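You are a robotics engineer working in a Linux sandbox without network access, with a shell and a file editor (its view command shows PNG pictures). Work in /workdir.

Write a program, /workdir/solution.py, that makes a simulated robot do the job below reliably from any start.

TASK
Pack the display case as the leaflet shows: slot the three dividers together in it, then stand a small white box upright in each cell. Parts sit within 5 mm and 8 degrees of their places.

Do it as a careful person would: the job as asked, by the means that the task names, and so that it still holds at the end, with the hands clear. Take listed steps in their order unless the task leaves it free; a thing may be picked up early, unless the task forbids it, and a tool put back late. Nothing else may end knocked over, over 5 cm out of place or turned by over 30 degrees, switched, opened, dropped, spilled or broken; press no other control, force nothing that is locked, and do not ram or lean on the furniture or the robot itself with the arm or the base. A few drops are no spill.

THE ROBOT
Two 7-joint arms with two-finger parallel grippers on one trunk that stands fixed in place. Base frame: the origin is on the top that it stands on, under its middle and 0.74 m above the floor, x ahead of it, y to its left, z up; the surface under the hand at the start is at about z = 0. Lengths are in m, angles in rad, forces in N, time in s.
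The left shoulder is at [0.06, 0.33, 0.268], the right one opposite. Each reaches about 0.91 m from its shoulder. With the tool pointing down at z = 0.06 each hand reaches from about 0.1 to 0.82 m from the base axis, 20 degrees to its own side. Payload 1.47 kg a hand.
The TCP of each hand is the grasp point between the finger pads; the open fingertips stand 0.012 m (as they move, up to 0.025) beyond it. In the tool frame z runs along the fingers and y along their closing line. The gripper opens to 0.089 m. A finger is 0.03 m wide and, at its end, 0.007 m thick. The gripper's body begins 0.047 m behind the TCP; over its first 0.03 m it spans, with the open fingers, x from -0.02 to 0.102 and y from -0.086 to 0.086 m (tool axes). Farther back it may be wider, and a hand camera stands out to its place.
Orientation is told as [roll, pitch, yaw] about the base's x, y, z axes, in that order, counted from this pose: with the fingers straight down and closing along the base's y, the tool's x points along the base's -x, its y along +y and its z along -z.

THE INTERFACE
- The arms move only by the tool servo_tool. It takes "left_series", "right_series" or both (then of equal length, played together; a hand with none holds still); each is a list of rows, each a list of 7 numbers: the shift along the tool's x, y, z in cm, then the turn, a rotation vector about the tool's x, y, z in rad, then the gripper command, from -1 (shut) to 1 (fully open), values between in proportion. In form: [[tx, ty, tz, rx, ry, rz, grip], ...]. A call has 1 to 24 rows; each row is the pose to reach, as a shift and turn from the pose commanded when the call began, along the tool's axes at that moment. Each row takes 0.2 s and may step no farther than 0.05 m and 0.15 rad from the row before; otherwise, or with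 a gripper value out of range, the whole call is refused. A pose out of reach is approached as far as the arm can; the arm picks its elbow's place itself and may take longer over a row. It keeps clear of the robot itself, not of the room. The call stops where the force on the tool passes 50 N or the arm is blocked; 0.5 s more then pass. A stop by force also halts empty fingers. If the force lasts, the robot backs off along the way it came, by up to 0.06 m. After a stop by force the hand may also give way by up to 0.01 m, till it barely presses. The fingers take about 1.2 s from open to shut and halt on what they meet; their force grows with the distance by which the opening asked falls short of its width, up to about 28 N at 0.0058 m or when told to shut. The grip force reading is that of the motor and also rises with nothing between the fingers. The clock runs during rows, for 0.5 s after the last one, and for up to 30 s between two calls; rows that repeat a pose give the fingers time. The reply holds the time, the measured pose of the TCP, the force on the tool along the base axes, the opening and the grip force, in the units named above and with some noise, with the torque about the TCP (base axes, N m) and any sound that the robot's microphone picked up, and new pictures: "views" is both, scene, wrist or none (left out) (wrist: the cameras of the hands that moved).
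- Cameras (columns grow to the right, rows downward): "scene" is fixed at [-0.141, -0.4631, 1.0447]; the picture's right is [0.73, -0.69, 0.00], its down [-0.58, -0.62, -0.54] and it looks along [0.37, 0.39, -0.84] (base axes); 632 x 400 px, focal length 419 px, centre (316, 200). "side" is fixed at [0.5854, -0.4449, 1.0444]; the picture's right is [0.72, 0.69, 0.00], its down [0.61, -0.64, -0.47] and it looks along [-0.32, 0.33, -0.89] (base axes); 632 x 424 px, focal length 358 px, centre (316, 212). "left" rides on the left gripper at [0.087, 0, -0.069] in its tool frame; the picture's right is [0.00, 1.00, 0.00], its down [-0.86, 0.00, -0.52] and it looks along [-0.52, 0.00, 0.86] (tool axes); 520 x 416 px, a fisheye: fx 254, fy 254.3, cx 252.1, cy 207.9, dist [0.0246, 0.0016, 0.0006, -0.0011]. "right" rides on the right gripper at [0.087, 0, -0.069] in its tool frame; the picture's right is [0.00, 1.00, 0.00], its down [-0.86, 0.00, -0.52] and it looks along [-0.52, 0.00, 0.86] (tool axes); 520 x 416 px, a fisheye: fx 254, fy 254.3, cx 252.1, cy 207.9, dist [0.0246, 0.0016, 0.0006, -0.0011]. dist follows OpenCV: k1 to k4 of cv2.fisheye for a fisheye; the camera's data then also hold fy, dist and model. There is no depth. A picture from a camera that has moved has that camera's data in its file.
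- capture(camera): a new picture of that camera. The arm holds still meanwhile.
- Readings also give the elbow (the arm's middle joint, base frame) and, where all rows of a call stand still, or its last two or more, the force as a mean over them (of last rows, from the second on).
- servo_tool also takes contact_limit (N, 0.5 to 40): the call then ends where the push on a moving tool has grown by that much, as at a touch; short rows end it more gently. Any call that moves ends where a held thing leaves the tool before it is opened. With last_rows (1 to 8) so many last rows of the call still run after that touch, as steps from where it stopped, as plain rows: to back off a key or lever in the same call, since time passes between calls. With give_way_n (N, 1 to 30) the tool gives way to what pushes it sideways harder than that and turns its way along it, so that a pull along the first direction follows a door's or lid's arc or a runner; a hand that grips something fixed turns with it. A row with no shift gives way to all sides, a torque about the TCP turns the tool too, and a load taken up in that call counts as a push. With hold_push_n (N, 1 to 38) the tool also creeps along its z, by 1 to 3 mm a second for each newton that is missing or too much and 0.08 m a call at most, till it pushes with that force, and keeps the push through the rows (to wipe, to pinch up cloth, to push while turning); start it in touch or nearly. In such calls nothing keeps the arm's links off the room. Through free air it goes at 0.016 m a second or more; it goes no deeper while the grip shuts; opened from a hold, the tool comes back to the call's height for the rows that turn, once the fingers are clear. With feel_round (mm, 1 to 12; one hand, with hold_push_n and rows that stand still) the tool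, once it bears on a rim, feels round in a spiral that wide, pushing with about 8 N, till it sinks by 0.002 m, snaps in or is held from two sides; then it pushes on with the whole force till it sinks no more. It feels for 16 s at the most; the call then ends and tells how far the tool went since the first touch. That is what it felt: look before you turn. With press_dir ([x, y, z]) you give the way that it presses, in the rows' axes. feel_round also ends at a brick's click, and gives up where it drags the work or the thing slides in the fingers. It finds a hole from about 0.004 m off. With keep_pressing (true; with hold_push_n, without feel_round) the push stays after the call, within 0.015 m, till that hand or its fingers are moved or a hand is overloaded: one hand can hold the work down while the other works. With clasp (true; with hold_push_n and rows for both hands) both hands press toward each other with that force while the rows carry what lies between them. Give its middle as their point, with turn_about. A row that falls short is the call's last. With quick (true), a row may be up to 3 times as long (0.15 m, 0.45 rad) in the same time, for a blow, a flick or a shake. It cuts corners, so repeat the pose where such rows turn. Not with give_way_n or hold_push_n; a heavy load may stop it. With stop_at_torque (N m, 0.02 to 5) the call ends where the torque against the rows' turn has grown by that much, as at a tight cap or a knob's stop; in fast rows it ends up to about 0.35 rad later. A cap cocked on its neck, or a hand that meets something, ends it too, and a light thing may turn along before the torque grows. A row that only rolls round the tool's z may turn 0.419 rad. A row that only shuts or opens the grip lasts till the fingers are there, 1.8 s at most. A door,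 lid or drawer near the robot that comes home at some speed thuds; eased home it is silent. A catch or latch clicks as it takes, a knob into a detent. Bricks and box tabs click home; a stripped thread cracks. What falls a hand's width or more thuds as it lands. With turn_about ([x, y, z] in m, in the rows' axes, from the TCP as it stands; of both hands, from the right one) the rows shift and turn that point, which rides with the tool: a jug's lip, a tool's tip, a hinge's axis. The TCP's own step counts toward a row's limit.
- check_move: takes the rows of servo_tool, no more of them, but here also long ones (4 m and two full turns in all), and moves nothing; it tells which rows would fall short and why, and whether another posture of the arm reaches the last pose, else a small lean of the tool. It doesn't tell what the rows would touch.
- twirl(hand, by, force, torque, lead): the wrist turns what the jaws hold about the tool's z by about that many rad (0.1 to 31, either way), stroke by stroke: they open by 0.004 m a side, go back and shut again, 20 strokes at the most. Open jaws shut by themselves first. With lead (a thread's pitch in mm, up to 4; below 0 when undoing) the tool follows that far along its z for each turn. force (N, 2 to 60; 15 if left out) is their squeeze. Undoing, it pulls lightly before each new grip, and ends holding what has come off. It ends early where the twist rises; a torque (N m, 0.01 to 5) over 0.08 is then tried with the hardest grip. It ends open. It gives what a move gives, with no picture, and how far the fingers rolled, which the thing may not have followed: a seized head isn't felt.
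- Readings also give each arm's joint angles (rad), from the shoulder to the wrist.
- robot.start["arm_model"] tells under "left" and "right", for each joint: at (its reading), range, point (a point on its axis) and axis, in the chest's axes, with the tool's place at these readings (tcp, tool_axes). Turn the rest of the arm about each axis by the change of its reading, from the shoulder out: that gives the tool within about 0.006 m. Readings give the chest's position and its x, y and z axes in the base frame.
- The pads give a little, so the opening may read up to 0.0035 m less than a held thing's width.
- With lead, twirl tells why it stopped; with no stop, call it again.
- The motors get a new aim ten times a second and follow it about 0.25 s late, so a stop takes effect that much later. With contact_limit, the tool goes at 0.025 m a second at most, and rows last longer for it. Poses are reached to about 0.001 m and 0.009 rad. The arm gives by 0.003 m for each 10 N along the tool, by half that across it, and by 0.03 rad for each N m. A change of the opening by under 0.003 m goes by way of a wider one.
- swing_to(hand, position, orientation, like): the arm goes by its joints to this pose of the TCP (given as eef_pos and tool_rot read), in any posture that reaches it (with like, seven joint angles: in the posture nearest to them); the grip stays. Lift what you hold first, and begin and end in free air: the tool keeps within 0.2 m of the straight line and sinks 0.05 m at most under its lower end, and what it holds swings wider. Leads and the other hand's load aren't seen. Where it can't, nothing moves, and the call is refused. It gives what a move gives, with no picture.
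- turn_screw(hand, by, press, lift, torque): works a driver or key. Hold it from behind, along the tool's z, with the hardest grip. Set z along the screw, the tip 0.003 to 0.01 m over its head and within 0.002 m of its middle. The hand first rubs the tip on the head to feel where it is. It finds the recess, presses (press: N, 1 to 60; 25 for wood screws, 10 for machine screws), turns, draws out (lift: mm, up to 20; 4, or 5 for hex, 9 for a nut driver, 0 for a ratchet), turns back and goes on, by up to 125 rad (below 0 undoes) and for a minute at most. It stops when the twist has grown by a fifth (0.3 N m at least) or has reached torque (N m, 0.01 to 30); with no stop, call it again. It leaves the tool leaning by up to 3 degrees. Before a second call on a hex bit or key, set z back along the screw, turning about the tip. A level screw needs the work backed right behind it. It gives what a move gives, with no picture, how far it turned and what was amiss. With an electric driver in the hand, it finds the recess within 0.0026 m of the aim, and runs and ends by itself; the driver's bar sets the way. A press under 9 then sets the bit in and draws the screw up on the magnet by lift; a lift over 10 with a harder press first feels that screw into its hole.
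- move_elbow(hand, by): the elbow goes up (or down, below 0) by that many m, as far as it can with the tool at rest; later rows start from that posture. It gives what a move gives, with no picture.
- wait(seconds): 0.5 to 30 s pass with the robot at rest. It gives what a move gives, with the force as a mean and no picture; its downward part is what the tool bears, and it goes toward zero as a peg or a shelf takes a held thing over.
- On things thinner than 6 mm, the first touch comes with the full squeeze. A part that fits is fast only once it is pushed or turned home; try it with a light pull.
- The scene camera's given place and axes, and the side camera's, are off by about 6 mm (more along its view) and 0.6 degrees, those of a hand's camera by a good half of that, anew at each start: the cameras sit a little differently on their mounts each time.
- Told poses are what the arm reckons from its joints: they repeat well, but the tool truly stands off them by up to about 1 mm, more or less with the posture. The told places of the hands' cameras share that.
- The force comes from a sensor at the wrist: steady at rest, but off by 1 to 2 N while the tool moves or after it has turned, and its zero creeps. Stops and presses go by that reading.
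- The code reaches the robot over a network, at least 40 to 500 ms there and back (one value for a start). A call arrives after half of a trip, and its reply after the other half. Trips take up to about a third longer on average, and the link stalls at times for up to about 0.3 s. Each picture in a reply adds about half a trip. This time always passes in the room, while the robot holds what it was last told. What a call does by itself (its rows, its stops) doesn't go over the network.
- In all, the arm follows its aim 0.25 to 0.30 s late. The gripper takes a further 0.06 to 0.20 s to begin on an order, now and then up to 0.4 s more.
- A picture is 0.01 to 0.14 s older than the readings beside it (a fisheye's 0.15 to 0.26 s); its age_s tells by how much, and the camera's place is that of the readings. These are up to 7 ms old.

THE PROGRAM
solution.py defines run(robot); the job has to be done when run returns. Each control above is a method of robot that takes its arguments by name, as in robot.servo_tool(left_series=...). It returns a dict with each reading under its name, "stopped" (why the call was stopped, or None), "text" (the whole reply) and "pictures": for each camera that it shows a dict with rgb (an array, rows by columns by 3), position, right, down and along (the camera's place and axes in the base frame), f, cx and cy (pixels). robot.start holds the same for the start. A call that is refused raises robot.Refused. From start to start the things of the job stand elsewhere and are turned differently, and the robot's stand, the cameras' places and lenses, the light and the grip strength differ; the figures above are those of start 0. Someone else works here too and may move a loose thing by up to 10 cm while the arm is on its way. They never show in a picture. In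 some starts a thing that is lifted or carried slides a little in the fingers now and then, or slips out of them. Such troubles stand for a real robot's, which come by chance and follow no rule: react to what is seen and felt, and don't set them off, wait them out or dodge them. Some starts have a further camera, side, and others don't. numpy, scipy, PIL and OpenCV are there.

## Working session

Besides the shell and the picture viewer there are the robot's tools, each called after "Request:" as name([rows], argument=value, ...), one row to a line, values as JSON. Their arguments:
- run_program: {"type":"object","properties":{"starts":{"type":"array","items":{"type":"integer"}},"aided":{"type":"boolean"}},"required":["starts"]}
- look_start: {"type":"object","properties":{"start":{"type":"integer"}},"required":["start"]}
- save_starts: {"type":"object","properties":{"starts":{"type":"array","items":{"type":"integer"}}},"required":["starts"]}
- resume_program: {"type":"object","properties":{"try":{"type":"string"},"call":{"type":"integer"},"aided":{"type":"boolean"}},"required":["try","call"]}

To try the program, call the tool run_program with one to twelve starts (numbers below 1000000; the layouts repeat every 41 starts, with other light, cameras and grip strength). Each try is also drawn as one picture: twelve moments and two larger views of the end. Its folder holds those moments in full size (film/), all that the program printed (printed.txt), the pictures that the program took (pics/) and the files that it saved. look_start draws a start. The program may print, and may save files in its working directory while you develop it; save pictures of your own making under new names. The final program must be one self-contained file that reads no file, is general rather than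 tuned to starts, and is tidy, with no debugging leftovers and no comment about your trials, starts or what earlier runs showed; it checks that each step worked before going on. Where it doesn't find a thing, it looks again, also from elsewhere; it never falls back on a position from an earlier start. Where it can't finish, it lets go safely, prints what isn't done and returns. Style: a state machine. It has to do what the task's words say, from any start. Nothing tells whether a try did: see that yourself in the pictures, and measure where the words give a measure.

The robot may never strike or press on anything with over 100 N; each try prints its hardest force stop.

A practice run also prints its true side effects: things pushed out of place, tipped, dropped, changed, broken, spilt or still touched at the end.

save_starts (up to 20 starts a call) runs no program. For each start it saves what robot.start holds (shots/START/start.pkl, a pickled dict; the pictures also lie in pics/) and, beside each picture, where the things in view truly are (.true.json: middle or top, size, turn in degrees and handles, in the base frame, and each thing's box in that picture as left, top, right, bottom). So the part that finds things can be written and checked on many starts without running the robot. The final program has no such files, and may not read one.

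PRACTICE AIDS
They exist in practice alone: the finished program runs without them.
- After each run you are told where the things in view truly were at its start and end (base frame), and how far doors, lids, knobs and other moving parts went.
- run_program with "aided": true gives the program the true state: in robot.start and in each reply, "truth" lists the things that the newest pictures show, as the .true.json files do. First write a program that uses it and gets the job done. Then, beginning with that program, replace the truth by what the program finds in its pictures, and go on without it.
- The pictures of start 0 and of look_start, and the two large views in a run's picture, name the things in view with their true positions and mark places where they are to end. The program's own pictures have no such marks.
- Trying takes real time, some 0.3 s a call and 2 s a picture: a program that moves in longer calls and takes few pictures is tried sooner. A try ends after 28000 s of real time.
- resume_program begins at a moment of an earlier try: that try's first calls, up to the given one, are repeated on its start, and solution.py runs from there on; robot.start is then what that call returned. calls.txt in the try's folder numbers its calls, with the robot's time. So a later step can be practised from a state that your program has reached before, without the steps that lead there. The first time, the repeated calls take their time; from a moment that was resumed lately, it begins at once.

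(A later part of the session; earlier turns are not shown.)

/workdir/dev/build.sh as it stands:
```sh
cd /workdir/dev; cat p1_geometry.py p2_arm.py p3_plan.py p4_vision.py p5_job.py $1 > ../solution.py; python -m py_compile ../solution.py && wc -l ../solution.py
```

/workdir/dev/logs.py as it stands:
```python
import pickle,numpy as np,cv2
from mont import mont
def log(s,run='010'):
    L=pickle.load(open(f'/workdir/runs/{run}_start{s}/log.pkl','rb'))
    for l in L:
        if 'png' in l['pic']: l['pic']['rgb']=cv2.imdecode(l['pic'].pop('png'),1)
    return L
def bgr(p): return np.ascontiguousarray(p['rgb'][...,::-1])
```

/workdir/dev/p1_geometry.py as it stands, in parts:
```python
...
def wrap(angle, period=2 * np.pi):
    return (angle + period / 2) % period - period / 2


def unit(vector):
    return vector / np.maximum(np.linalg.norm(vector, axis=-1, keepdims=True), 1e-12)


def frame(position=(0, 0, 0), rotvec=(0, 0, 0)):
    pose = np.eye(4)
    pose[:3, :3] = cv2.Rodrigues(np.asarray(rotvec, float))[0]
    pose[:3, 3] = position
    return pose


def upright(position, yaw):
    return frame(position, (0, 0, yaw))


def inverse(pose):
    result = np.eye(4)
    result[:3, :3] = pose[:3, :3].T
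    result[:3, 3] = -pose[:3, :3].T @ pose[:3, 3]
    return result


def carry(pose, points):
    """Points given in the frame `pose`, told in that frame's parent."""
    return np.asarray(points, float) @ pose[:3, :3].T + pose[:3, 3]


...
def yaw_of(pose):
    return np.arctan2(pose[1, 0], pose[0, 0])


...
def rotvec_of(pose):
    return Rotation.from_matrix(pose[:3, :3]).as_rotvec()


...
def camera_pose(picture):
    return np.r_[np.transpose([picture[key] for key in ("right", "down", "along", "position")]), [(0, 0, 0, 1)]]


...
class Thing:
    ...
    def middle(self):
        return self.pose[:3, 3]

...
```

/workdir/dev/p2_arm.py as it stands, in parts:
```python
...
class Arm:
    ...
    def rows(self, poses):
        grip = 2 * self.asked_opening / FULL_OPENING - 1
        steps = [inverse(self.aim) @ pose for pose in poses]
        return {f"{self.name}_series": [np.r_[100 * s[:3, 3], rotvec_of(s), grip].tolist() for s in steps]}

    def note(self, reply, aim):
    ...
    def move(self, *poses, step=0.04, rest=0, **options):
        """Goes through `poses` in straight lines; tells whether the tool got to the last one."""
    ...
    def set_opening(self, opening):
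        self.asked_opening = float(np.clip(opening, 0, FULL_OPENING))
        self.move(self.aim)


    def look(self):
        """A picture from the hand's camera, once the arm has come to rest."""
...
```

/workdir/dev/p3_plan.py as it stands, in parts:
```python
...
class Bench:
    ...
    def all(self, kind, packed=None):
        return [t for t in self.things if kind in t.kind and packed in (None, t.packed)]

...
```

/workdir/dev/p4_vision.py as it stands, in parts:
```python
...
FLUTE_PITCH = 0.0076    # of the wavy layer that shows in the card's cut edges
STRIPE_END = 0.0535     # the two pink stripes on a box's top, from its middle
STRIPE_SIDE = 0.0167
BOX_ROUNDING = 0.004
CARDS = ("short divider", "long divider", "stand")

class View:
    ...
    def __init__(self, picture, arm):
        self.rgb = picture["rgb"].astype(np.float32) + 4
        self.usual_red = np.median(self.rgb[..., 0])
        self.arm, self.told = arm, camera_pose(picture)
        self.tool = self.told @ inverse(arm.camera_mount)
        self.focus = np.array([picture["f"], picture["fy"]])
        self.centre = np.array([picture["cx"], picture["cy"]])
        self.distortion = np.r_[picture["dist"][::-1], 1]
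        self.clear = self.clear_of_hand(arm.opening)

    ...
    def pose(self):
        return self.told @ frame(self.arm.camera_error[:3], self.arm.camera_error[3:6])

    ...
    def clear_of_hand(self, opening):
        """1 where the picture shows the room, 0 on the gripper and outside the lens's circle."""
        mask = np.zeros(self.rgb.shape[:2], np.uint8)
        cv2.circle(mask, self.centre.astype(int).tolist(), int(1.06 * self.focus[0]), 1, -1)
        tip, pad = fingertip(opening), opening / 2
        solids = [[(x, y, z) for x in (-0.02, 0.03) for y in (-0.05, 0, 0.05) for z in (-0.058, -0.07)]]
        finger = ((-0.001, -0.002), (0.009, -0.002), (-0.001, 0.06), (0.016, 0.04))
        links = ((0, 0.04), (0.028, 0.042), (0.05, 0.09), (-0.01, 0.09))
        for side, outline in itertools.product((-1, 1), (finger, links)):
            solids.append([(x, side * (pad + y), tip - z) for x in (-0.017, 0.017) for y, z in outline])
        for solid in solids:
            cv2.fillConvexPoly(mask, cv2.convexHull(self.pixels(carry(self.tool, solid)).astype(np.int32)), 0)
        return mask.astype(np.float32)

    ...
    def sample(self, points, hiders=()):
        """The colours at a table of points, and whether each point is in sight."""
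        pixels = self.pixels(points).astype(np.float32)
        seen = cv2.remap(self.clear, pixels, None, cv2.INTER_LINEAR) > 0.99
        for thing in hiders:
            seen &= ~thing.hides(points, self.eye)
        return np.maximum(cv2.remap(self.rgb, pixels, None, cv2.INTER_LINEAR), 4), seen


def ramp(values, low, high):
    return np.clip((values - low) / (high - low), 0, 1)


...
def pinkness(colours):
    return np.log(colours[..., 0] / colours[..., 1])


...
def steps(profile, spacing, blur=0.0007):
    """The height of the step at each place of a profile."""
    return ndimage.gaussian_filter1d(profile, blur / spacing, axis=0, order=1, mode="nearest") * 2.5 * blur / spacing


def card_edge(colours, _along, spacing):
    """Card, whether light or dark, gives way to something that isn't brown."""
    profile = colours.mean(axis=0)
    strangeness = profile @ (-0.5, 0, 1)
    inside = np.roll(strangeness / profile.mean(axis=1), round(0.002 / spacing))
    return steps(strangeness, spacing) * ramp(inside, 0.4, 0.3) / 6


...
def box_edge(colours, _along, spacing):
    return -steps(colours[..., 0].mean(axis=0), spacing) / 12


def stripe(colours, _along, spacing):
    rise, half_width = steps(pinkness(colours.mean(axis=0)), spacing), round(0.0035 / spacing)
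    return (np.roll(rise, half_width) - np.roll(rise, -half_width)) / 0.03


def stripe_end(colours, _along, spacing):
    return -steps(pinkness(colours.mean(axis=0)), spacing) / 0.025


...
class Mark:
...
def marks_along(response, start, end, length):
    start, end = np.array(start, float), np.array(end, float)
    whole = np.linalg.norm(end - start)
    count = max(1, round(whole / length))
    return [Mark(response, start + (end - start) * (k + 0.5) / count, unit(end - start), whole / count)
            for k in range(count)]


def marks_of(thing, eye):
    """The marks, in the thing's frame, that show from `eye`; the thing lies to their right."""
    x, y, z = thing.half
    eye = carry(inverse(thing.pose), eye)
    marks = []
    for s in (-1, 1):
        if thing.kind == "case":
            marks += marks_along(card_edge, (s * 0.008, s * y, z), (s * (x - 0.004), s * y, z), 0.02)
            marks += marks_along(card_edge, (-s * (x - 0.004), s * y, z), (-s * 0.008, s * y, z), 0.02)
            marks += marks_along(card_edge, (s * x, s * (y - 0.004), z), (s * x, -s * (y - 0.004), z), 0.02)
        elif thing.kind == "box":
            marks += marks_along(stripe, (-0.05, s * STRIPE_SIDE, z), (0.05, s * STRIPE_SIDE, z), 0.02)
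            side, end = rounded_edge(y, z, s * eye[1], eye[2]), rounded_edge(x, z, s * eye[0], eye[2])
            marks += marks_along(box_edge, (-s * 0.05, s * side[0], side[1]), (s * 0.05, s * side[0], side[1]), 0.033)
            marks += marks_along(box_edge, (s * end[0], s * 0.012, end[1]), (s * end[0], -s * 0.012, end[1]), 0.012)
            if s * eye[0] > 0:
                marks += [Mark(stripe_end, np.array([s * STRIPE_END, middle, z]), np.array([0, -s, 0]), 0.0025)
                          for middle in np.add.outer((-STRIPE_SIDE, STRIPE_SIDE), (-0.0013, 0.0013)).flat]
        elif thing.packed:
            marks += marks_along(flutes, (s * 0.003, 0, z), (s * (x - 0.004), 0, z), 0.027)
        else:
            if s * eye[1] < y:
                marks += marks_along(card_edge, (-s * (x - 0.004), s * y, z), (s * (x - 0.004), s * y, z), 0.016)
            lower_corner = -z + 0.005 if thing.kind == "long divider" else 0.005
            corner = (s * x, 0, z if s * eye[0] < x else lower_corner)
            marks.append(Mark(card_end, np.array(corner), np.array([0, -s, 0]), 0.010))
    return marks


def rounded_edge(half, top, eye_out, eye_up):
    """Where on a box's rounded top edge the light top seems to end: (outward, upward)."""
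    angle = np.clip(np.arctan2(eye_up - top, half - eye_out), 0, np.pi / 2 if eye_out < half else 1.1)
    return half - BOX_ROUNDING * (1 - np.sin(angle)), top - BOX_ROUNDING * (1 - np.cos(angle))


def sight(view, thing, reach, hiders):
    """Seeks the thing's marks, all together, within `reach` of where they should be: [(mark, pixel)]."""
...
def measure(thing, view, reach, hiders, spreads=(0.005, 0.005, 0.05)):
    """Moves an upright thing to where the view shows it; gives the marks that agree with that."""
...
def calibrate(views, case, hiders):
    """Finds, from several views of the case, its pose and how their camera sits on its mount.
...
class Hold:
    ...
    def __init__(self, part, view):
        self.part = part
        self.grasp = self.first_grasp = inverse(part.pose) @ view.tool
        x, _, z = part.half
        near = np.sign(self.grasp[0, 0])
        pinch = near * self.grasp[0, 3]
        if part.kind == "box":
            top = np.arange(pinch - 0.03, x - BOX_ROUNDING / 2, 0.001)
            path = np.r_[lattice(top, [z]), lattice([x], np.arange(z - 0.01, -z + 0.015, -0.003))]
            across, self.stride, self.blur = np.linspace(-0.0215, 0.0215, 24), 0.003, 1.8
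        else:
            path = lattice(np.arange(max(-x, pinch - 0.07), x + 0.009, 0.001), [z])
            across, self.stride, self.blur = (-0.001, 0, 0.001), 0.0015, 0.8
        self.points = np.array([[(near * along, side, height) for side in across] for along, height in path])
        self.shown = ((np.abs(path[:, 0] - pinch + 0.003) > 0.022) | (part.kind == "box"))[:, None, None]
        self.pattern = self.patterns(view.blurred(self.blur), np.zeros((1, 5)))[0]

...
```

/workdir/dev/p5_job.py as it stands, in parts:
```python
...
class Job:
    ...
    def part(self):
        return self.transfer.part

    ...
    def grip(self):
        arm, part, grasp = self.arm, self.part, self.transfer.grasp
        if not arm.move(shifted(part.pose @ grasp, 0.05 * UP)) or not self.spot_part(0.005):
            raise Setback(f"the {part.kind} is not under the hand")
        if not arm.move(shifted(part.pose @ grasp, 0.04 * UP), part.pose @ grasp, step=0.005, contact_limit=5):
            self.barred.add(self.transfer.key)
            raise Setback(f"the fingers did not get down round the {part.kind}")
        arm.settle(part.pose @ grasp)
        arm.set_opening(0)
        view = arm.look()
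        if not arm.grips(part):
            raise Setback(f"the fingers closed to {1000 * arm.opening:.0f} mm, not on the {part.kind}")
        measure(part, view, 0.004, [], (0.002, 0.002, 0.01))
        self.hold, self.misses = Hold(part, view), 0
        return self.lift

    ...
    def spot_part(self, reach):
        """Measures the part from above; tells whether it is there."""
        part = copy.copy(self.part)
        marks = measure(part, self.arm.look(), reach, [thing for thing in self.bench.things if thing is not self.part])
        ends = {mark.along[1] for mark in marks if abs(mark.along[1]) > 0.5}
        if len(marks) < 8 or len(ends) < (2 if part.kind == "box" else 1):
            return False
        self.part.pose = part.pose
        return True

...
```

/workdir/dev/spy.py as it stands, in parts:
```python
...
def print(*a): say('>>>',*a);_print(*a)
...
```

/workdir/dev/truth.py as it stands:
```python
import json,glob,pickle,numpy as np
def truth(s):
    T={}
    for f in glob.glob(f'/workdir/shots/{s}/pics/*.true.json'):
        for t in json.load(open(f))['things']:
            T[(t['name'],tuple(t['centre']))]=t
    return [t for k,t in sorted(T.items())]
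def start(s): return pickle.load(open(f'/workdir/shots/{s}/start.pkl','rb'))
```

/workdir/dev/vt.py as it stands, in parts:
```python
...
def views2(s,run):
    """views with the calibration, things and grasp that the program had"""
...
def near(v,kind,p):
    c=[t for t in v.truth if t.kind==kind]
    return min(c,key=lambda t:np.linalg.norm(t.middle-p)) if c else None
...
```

View /workdir/v/o3.png

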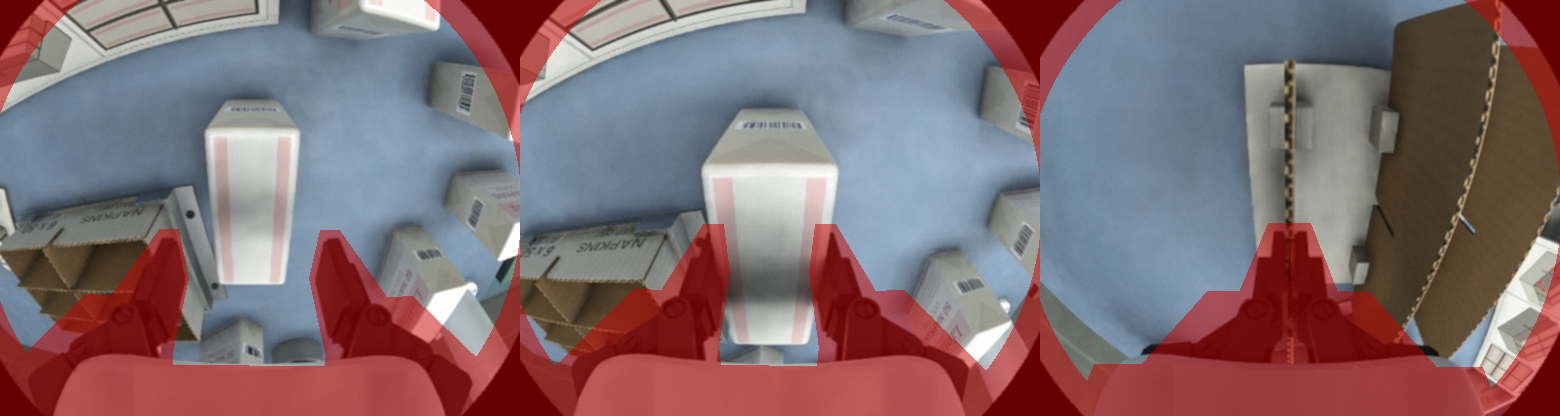

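```bash
cd /workdir/dev; cat > t_o7.py <<'E'
from vt import *
V=views2(2,'012')
v=V[46];thing=V[47].part;reach=.002;spacing=.00025
across = np.arange(-reach - 0.006, reach + 0.006, spacing)
print(carry(inverse(thing.pose),v.eye)*1e3)
for mark in marks_of(thing,v.eye):
    along = np.linspace(-0.5, 0.5, 2 + int(mark.length / 0.0007)) * mark.length
    points = carry(thing.pose, mark.middle + across[:, None] * mark.left + along[:, None, None] * mark.along)
    colours, seen = view_=v.sample(points)
    r=mark.response(colours,along,spacing)
    print(mark.response.__name__,mark.middle*1e3,seen.all(axis=0).mean().round(2),r.max().round(1),(across[r.argmax()]*1e3).round(2))
for m,p in sight(v,thing,.002,[]): print(m.response.__name__,m.middle*1e3,p)
E
python t_o7.py
```

```text
[ 88.23  -0.11 133.02]
stripe [-40.  -16.7  57.5] 0.89 5.7 1.75
stripe [-20.  -16.7  57.5] 0.64 6.7 1.75
stripe [  0.  -16.7  57.5] 0.44 7.8 1.75
stripe [ 20.  -16.7  57.5] 0.42 7.8 1.75
stripe [ 40.  -16.7  57.5] 0.42 7.4 1.75
box_edge [ 33.33 -24.8   54.75] 0.0 7.7 -2.0
box_edge [ -0.   -24.8   54.75] 0.0 2.5 -2.25
box_edge [-33.33 -24.8   54.75] 0.25 4.7 -1.75
box_edge [-55.34  -6.    57.05] 1.0 5.3 1.25
box_edge [-55.34   6.    57.05] 1.0 4.9 1.25
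stripe [-40.   16.7  57.5] 1.0 6.2 0.0
stripe [-20.   16.7  57.5] 0.83 7.0 0.0
stripe [ 0.  16.7 57.5] 0.56 7.8 0.0
stripe [20.  16.7 57.5] 0.55 8.2 0.0
stripe [40.  16.7 57.5] 0.55 7.7 -0.25
box_edge [-33.33  24.8   54.76] 0.39 3.5 0.25
box_edge [ 0.   24.8  54.76] 0.09 1.9 -1.0
box_edge [33.33 24.8  54.76] 0.08 7.6 -0.5
box_edge [57.06  6.   55.31] 1.0 4.1 0.5
box_edge [57.06 -6.   55.31] 1.0 4.5 0.5
stripe_end [ 53.5 -18.   57.5] 1.0 1.9 0.0
stripe_end [ 53.5 -15.4  57.5] 1.0 3.5 0.0
stripe_end [53.5 15.4 57.5] 1.0 4.2 0.0
stripe_end [53.5 18.  57.5] 1.0 4.1 0.0
box_edge [-55.34  -6.    57.05] [260.9  344.34]
box_edge [-55.34   6.    57.05] [241.3  344.25]
stripe [-40.   16.7  57.5] [221.5  331.08]
stripe [-20.   16.7  57.5] [218.31 311.27]
box_edge [57.06  6.   55.31] [233.19 163.29]
box_edge [57.06 -6.   55.31] [269.67 163.04]
stripe_end [ 53.5 -18.   57.5] [305.51 177.81]
stripe_end [ 53.5 -15.4  57.5] [297.86 177.75]
stripe_end [53.5 15.4 57.5] [204.92 177.49]
stripe_end [53.5 18.  57.5] [197.28 177.53]
```

```bash
cd /workdir/dev; python - <<'E'
import re
s=open('p4_vision.py').read()
s=s.replace('''        self.arm, self.told = arm, camera_pose(picture)
        self.tool = self.told @ inverse(arm.camera_mount)
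''','''        self.arm, self.tool = arm, arm.pose
''')
s=s.replace("return self.told @ frame(self.arm.camera_error[:3], self.arm.camera_error[3:6])","return self.tool @ self.arm.camera_mount @ frame(self.arm.camera_error[:3], self.arm.camera_error[3:6])")
s=s.replace('''        """1 where the picture shows the room, 0 on the gripper and outside the lens's circle."""
        mask = np.zeros(self.rgb.shape[:2], np.uint8)
        cv2.circle(mask, self.centre.astype(int).tolist(), int(1.06 * self.focus[0]), 1, -1)
''','''        """2 where the picture shows the room, 1 on the gripper, 0 outside the lens's circle."""
        lens, mask = np.zeros(self.rgb.shape[:2], np.uint8), np.full(self.rgb.shape[:2], 2, np.uint8)
        cv2.circle(lens, self.centre.astype(int).tolist(), int(1.06 * self.focus[0]), 1, -1)
''')
s=s.replace('''astype(np.int32)), 0)
        return mask.astype(np.float32)''','''astype(np.int32)), 1)
        return (lens * mask).astype(np.float32)''')
s=s.replace('''        seen = cv2.remap(self.clear, pixels, None, cv2.INTER_LINEAR) > 0.99
''','''        before_fingers = (points - self.tool[:3, 3]) @ self.tool[:3, 0] > 0.02
        seen = cv2.remap(self.clear, pixels, None, cv2.INTER_LINEAR) + before_fingers > 1.99
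''')
open('p4_vision.py','w').write(s)
E
cat > t_o8.py <<'E'
from vt import *
def recal(V):
    out={}
    for h in('left','right'):
        vs=[v for v in V if v.arm.name==h and v.tag in('survey','calibrate_cameras')]
        a=vs[0].arm;old=a.camera_error.copy();a.camera_error=np.zeros(7)
        for v in vs: v.arm=a
        things=[w for w in V if w.tag=='approach'][0].things
        c=copy.copy([t for t in things if t.kind=='case'][0])
        n=calibrate(vs,c,[t for t in things if t.kind=='leaflet'])
        f=lambda e:np.r_[e[:3]*1e3,np.degrees(e[3:6]),e[6]*1e3]
        print(h,n,f(old),f(a.camera_error),c.middle*1e3)
        for v in V:
            if v.arm.name==h: v.arm.camera_error=a.camera_error
if __name__=='__main__':
  for s in (18,2):
    V=views2(s,'012');recal(V);R={}
    for u,v,w in zip(V,V[1:],V[2:]):
        if v.tag in('approach','grip') and v.part.kind=='box' and w.tag!='approach':
            kind='approach' if v.tag=='approach' else 'hover' if u.tag=='approach' else 'grip'
            thing=w.part;reach=.004;spacing=.00025;across = np.arange(-reach - 0.006, reach + 0.006, spacing)
            eye=carry(inverse(thing.pose),v.eye);D={}
            n=np.sign(eye[0]);x,y,z=thing.half
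            extra=marks_along(box_edge,(n*x,n*.015,-z),(n*x,-n*.015,-z),.03)
            for mark in marks_of(thing,v.eye)+extra:
                along = np.linspace(-0.5, 0.5, 2 + int(mark.length / 0.0007)) * mark.length
                points = carry(thing.pose, mark.middle + across[:, None] * mark.left + along[:, None, None] * mark.along)
                colours, seen = v.sample(points)
                r=mark.response(colours,along,spacing)*(abs(across)<.004)*seen.all(axis=0)
                if r.max()<1: continue
                nm=mark.response.__name__
                if nm=='box_edge': key=('side',np.sign(mark.middle[1])) if abs(mark.along[0])>.5 else ('bottom' if mark.middle[2]<0 else 'near' if mark.middle[0]*n>0 else 'far',0)
                elif nm=='stripe': key=('stripe',np.sign(mark.middle[1]))
                else: key=('send',0)
                D.setdefault(key,[]).append(across[r.argmax()]*1e3)
            g=lambda *k:np.median(D.get(k,[np.nan]))
            R.setdefault((kind,v.arm.name),[]).append([(g('side',1)+g('side',-1))/2,(g('stripe',1)-g('stripe',-1))/2,(g('side',1)-g('side',-1)-g('stripe',1)-g('stripe',-1))/2,g('far',0)+g('near',0),g('bottom',0)-g('near',0),g('send',0)-g('near',0)])
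    print('halfwidth, halfstripe, side-stripe centre, far+near, bottom-near, send-near')
    for k in sorted(R): print(k,len(R[k]),np.nanmean(R[k],axis=0),np.nanstd(R[k],axis=0))
E
python t_o8.py 2>&1 | grep -v Warn
```

```text
  for k in sorted(R): print(k,len(R[k]),np.nanmean(R[k],axis=0),np.nanstd(R[k],axis=0))
  var = nanvar(a, axis=axis, dtype=dtype, out=out, ddof=ddof,
left 159 [ 1.34  1.5  -3.66 -0.11 -0.06  0.12 -2.6 ] [ 1.39  1.35 -3.99 -0.16  0.06  0.04 -2.29] [ 285.18 -249.87   40.  ]
right 272 [ 1.93 -3.76 -0.16 -0.18  0.13 -0.13 -3.53] [ 1.49 -3.01  0.39 -0.05  0.24 -0.13 -4.87] [ 284.5  -249.23   40.  ]
halfwidth, halfstripe, side-stripe centre, far+near, bottom-near, send-near
('approach', 'right') 9 [-0.14  0.33  0.58  0.28  0.13 -0.86] [0.09 0.86 0.73 0.23 0.26 0.38]
('grip', 'right') 6 [-2.12 -0.44  0.12  1.73 -0.38 -0.69] [0.   0.14 0.13 0.22 0.22 0.2 ]
('hover', 'right') 6 [-0.15  0.27  0.37  1.   -0.29 -0.71] [0.09 0.78 0.85 0.26 0.17 0.16]
left 255 [ 0.53  1.39 -4.79 -0.44  0.22 -0.18 -4.75] [ 0.71  1.63 -4.71 -0.44  0.11 -0.23 -5.55] [285.11 250.32  40.  ]
right 215 [ 2.29 -3.77 -5.3  -0.73  0.34  0.23  1.34] [ 2.33 -3.57 -5.61 -0.67  0.31  0.21  3.02] [285.07 250.28  40.  ]
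halfwidth, halfstripe, side-stripe centre, far+near, bottom-near, send-near
('approach', 'left') 3 [-0.12 -0.13 -0.    0.29  0.04 -0.13] [0.   0.   0.2  0.12 0.24 0.  ]
('approach', 'right') 4 [ 0.19  3.88  0.06  1.06 -0.59  3.66] [0.14 0.   0.06 0.6  0.2  0.32]
('grip', 'left') 3 [  nan -0.58   nan  2.13 -0.42 -0.88] [ nan 0.16  nan 0.25 0.21 0.2 ]
('grip', 'right') 3 [  nan -0.17   nan  2.17 -0.5  -0.96] [ nan 0.21  nan 0.29 0.53 0.68]
('hover', 'left') 3 [-0.12 -0.08 -0.13  1.   -0.38 -1.08] [0.   0.06 0.27 0.2  0.18 0.5 ]
('hover', 'right') 3 [-0.12  1.38  1.25  1.67 -0.58  0.33] [0.18 0.97 0.98 0.42 0.24 2.86]
```

```bash
cd /workdir/dev; cat > t_o9.py <<'E'
from vt import *
for s,I in ((18,(33,74,89)),(2,(52,53,86,87,90,91))):
    V=views2(s,'012')
    for i in I: v=V[i];print(s,i,round(np.degrees(yaw_of(v.tool))),v.rd[v.arm.name+'_joint angles'])
E
python t_o9.py; grep -n check_move ../runs/012_start2/calls.txt | head -5; sed -n 1,6p ../runs/012_start2/calls.txt; ls ../runs/012_start2; awk '{print $2,$3}' ../runs/012_start2/calls.txt | head -0; cut -d' ' -f2- ../runs/012_start2/calls.txt | grep -o '[a-z_]\{4,\}' | sort | uniq -c
```

```text
18 33 53 [0.838, -0.457, 0.037, 2.48, 0.023, 1.117, 1.791]
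18 74 -97 [-0.696, -0.276, -0.187, 2.224, -0.054, 1.19, 0.833]
18 89 84 [-0.658, -0.278, -0.22, 2.225, -0.065, 1.19, -2.302]
2 52 -91 [0.216, -0.712, -0.005, 2.553, -0.003, 1.302, 1.805]
2 53 89 [0.23, -0.716, -0.017, 2.555, -0.01, 1.3, -1.333]
2 86 -97 [0.255, -0.227, 0.016, 2.185, 0.002, 1.178, 1.965]
2 87 -97 [0.265, -0.15, 0.094, 2.093, -0.164, 1.293, 2.108]
2 90 -97 [0.264, -0.222, 0.009, 2.18, 0.003, 1.183, 1.962]
2 91 83 [0.522, -0.227, -0.236, 2.176, -0.051, 1.185, -1.133]
30:30 50.6 s check_move
35:35 57.8 s check_move
39:39 63.0 s check_move
44:44 69.0 s check_move
48:48 72.8 s check_move
1 1.0 s servo_tool
2 2.3 s servo_tool
3 6.5 s swing_to
4 11.0 s swing_to
5 13.5 s swing_to
6 14.9 s wait
calls.txt
film
film.png
log.pkl
out.txt
pics
printed.txt
solution.py
    109 capture
    100 check_move
    333 servo_tool
     39 swing_to
    109 wait
```

```bash
cd /workdir/dev; python - <<'E'
def sub(f,*pairs):
    s=open(f).read()
    for a,b in pairs:
        assert s.count(a)==1,(f,a,s.count(a))
        s=s.replace(a,b)
    open(f,'w').write(s)
open('ed.py','w').write('''def sub(f,*pairs):
    s=open(f).read()
    for a,b in pairs:
        assert s.count(a)==1,(f,a,s.count(a))
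        s=s.replace(a,b)
    open(f,'w').write(s)
def cut(f,a,b,new):
    s=open(f).read();assert s.count(a)==1,(f,a,s.count(a));i=s.index(a);j=s.index(b,i) if b else len(s)
    open(f,'w').write(s[:i]+new+s[j:])
''')
sub('p2_arm.py',('''        steps = [inverse(self.aim) @ pose for pose in poses]
        return {f"{self.name}_series": [np.r_[100 * s[:3, 3], rotvec_of(s), grip].tolist() for s in steps]}
''','''        rows, turn = [], np.zeros(3)
        for pose in poses:
            step = inverse(self.aim) @ pose
            short = rotvec_of(step)
            turn = min(short, short - 2 * np.pi * unit(short), key=lambda option: np.linalg.norm(option - turn))
            rows.append(np.r_[100 * step[:3, 3], turn, grip].tolist())
        return {f"{self.name}_series": rows}
'''),('''        self.move(self.aim)


''','''        self.move(self.aim)

'''))
sub('p4_vision.py',('''STRIPE_END = 0.0535     # the two pink stripes on a box's top, from its middle
STRIPE_SIDE = 0.0167
BOX_ROUNDING = 0.004
''','''STRIPE_SIDE = 0.0165    # the two pink stripes on a box's top, from its middle
BOX_ROUNDING = 0.002
'''),('''    inside = np.roll(strangeness / profile.mean(axis=1), round(0.002 / spacing))
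    return steps(strangeness, spacing) * ramp(inside, 0.4, 0.3) / 6
''','''    inside, outside = (np.roll(strangeness / profile.mean(axis=1), round(way / spacing)) for way in (0.002, -0.002))
    return steps(strangeness, spacing) * ramp(inside, 0.4, 0.3) * ramp(outside, 0.15, 0.4) / 6
'''),('''    return -steps(colours[..., 0].mean(axis=0), spacing) / 12
''','''    return -steps(colours.mean(axis=0) @ (1.3, 0, -0.5), spacing) / 8
'''),('''    return (np.roll(rise, half_width) - np.roll(rise, -half_width)) / 0.03


def stripe_end(colours, _along, spacing):
    return -steps(pinkness(colours.mean(axis=0)), spacing) / 0.025
''','''    return np.minimum(np.roll(rise, half_width), -np.roll(rise, -half_width)) / 0.015
'''),('''            if s * eye[0] > 0:
                marks += [Mark(stripe_end, np.array([s * STRIPE_END, middle, z]), np.array([0, -s, 0]), 0.0025)
                          for middle in np.add.outer((-STRIPE_SIDE, STRIPE_SIDE), (-0.0013, 0.0013)).flat]
''','''            if s * eye[0] > x + 0.015 and not thing.packed:
                marks += marks_along(box_edge, (s * x, s * 0.012, 0.002 - z), (s * x, -s * 0.012, 0.002 - z), 0.012)
'''),('''    angle = np.clip(np.arctan2(eye_up - top, half - eye_out), 0, np.pi / 2 if eye_out < half else 1.1)
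''','''    angle = np.clip(np.arctan2(eye_up - top, half - eye_out), 0, np.pi / 2)
'''),("x - BOX_ROUNDING / 2, 0.001)","x - BOX_ROUNDING, 0.001)"))
sub('p5_job.py',('''        measure(part, view, 0.004, [], (0.002, 0.002, 0.01))
''','''        part.pose = upright(part.middle, yaw_of(view.tool @ inverse(grasp)))
        measure(part, view, 0.004, [], (0.002, 0.002, 0.0002))
'''),('''        if len(marks) < 8 or len(ends) < (2 if part.kind == "box" else 1):''','''        if len(marks) < 7 or not ends:'''))
E
cat > t_o10.py <<'E'
from t_o8 import *
for s in (18,2):
    V=views2(s,'012');recal(V);R={}
    for u,v,w in zip(V,V[1:],V[2:]):
        if v.tag in('approach','grip'):
            kind='approach' if v.tag=='approach' else 'hover' if u.tag=='approach' else 'grip'
            p=copy.copy(v.part);t=near(v,p.kind,p.middle)
            if kind=='grip':
                p.pose=upright(p.middle,yaw_of(v.tool));m=measure(p,v,.004,[],(.002,.002,.0002))
            else: m=measure(p,v,.012 if kind=='approach' else .005,[])
            F=upright(p.middle,yaw_of(v.tool));d=inverse(F)@t.pose
            R.setdefault((p.kind[-3:],kind),[]).append([*d[:2,3]*1e3,np.degrees(wrap(yaw_of(t.pose)-yaw_of(p.pose),np.pi)),len(m)])
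        if v.tag=='align' and (s,v.i) in((18,45),(18,20),(18,46),(2,24),(2,23)):
            t=near(v,'case',np.zeros(3));c=Thing('case',t.pose);m=measure(c,v,.005,[Thing(v.part.kind,v.tool@inverse(w.grasp))],(.003,.003,.02));print(v.i,(c.middle-t.middle)*1e3,len(m))
    for k in sorted(R): print(k,len(R[k]),np.mean(R[k],axis=0),np.std(R[k],axis=0),np.min(R[k],axis=0)[3])
E
python t_o10.py; sh build.sh spy.py
```

```text
left 162 [ 1.34  1.5  -3.66 -0.11 -0.06  0.12 -2.6 ] [ 1.47  1.34 -4.04 -0.16  0.04  0.05 -2.09] [ 285.18 -249.88   40.  ]
right 274 [ 1.93 -3.76 -0.16 -0.18  0.13 -0.13 -3.53] [ 1.5  -3.02  0.47 -0.05  0.24 -0.12 -5.14] [ 284.49 -249.25   40.  ]
20 [1.39 0.89 0.  ] 27
45 [-0.19  0.31  0.  ] 19
46 [-0.28  0.29  0.  ] 19
('box', 'approach') 10 [-0.07 -0.2  -0.06 20.6 ] [0.48 0.48 0.12 2.01] 16.0
('box', 'grip') 6 [ 0.66 -0.05  0.12 11.5 ] [0.6  0.93 0.15 0.76] 10.0
('box', 'hover') 9 [ 0.51 -0.21 -0.   21.67] [0.47 0.48 0.17 0.47] 21.0
('der', 'approach') 3 [ 0.11  0.65 -0.05 13.  ] [0.19 0.22 0.06 0.82] 12.0
('der', 'grip') 3 [-0.03  0.54 -0.05  5.  ] [0.21 0.13 0.19 1.41] 4.0
('der', 'hover') 3 [ 0.09  0.77 -0.12 23.33] [0.27 0.12 0.05 8.01] 12.0
left 264 [ 0.53  1.39 -4.79 -0.44  0.22 -0.18 -4.75] [ 0.71  1.73 -4.6  -0.42  0.11 -0.23 -5.94] [285.1  250.31  40.  ]
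right 214 [ 2.29 -3.77 -5.3  -0.73  0.34  0.23  1.34] [ 2.42 -3.93 -6.02 -0.76  0.29  0.23  4.45] [285.06 250.28  40.  ]
23 [1.53 0.21 0.  ] 31
24 [-0.09  0.17  0.  ] 28
('box', 'approach') 10 [-0.13 -0.12  0.2  15.  ] [0.3  0.35 0.25 4.58] 12.0
('box', 'grip') 6 [ 0.15  0.02  0.23 11.17] [0.64 0.49 0.36 1.07] 9.0
('box', 'hover') 6 [ 0.1   0.11  0.2  20.  ] [0.35 0.35 0.34 2.31] 16.0
('der', 'approach') 3 [-0.1   0.01  0.45 19.67] [0.31 0.14 0.08 4.92] 14.0
('der', 'grip') 3 [0.48 0.11 0.32 7.67] [0.2  0.07 0.1  0.94] 7.0
('der', 'hover') 3 [ 0.24  0.17  0.45 25.67] [0.25 0.15 0.07 2.87] 22.0
1545 ../solution.py
```

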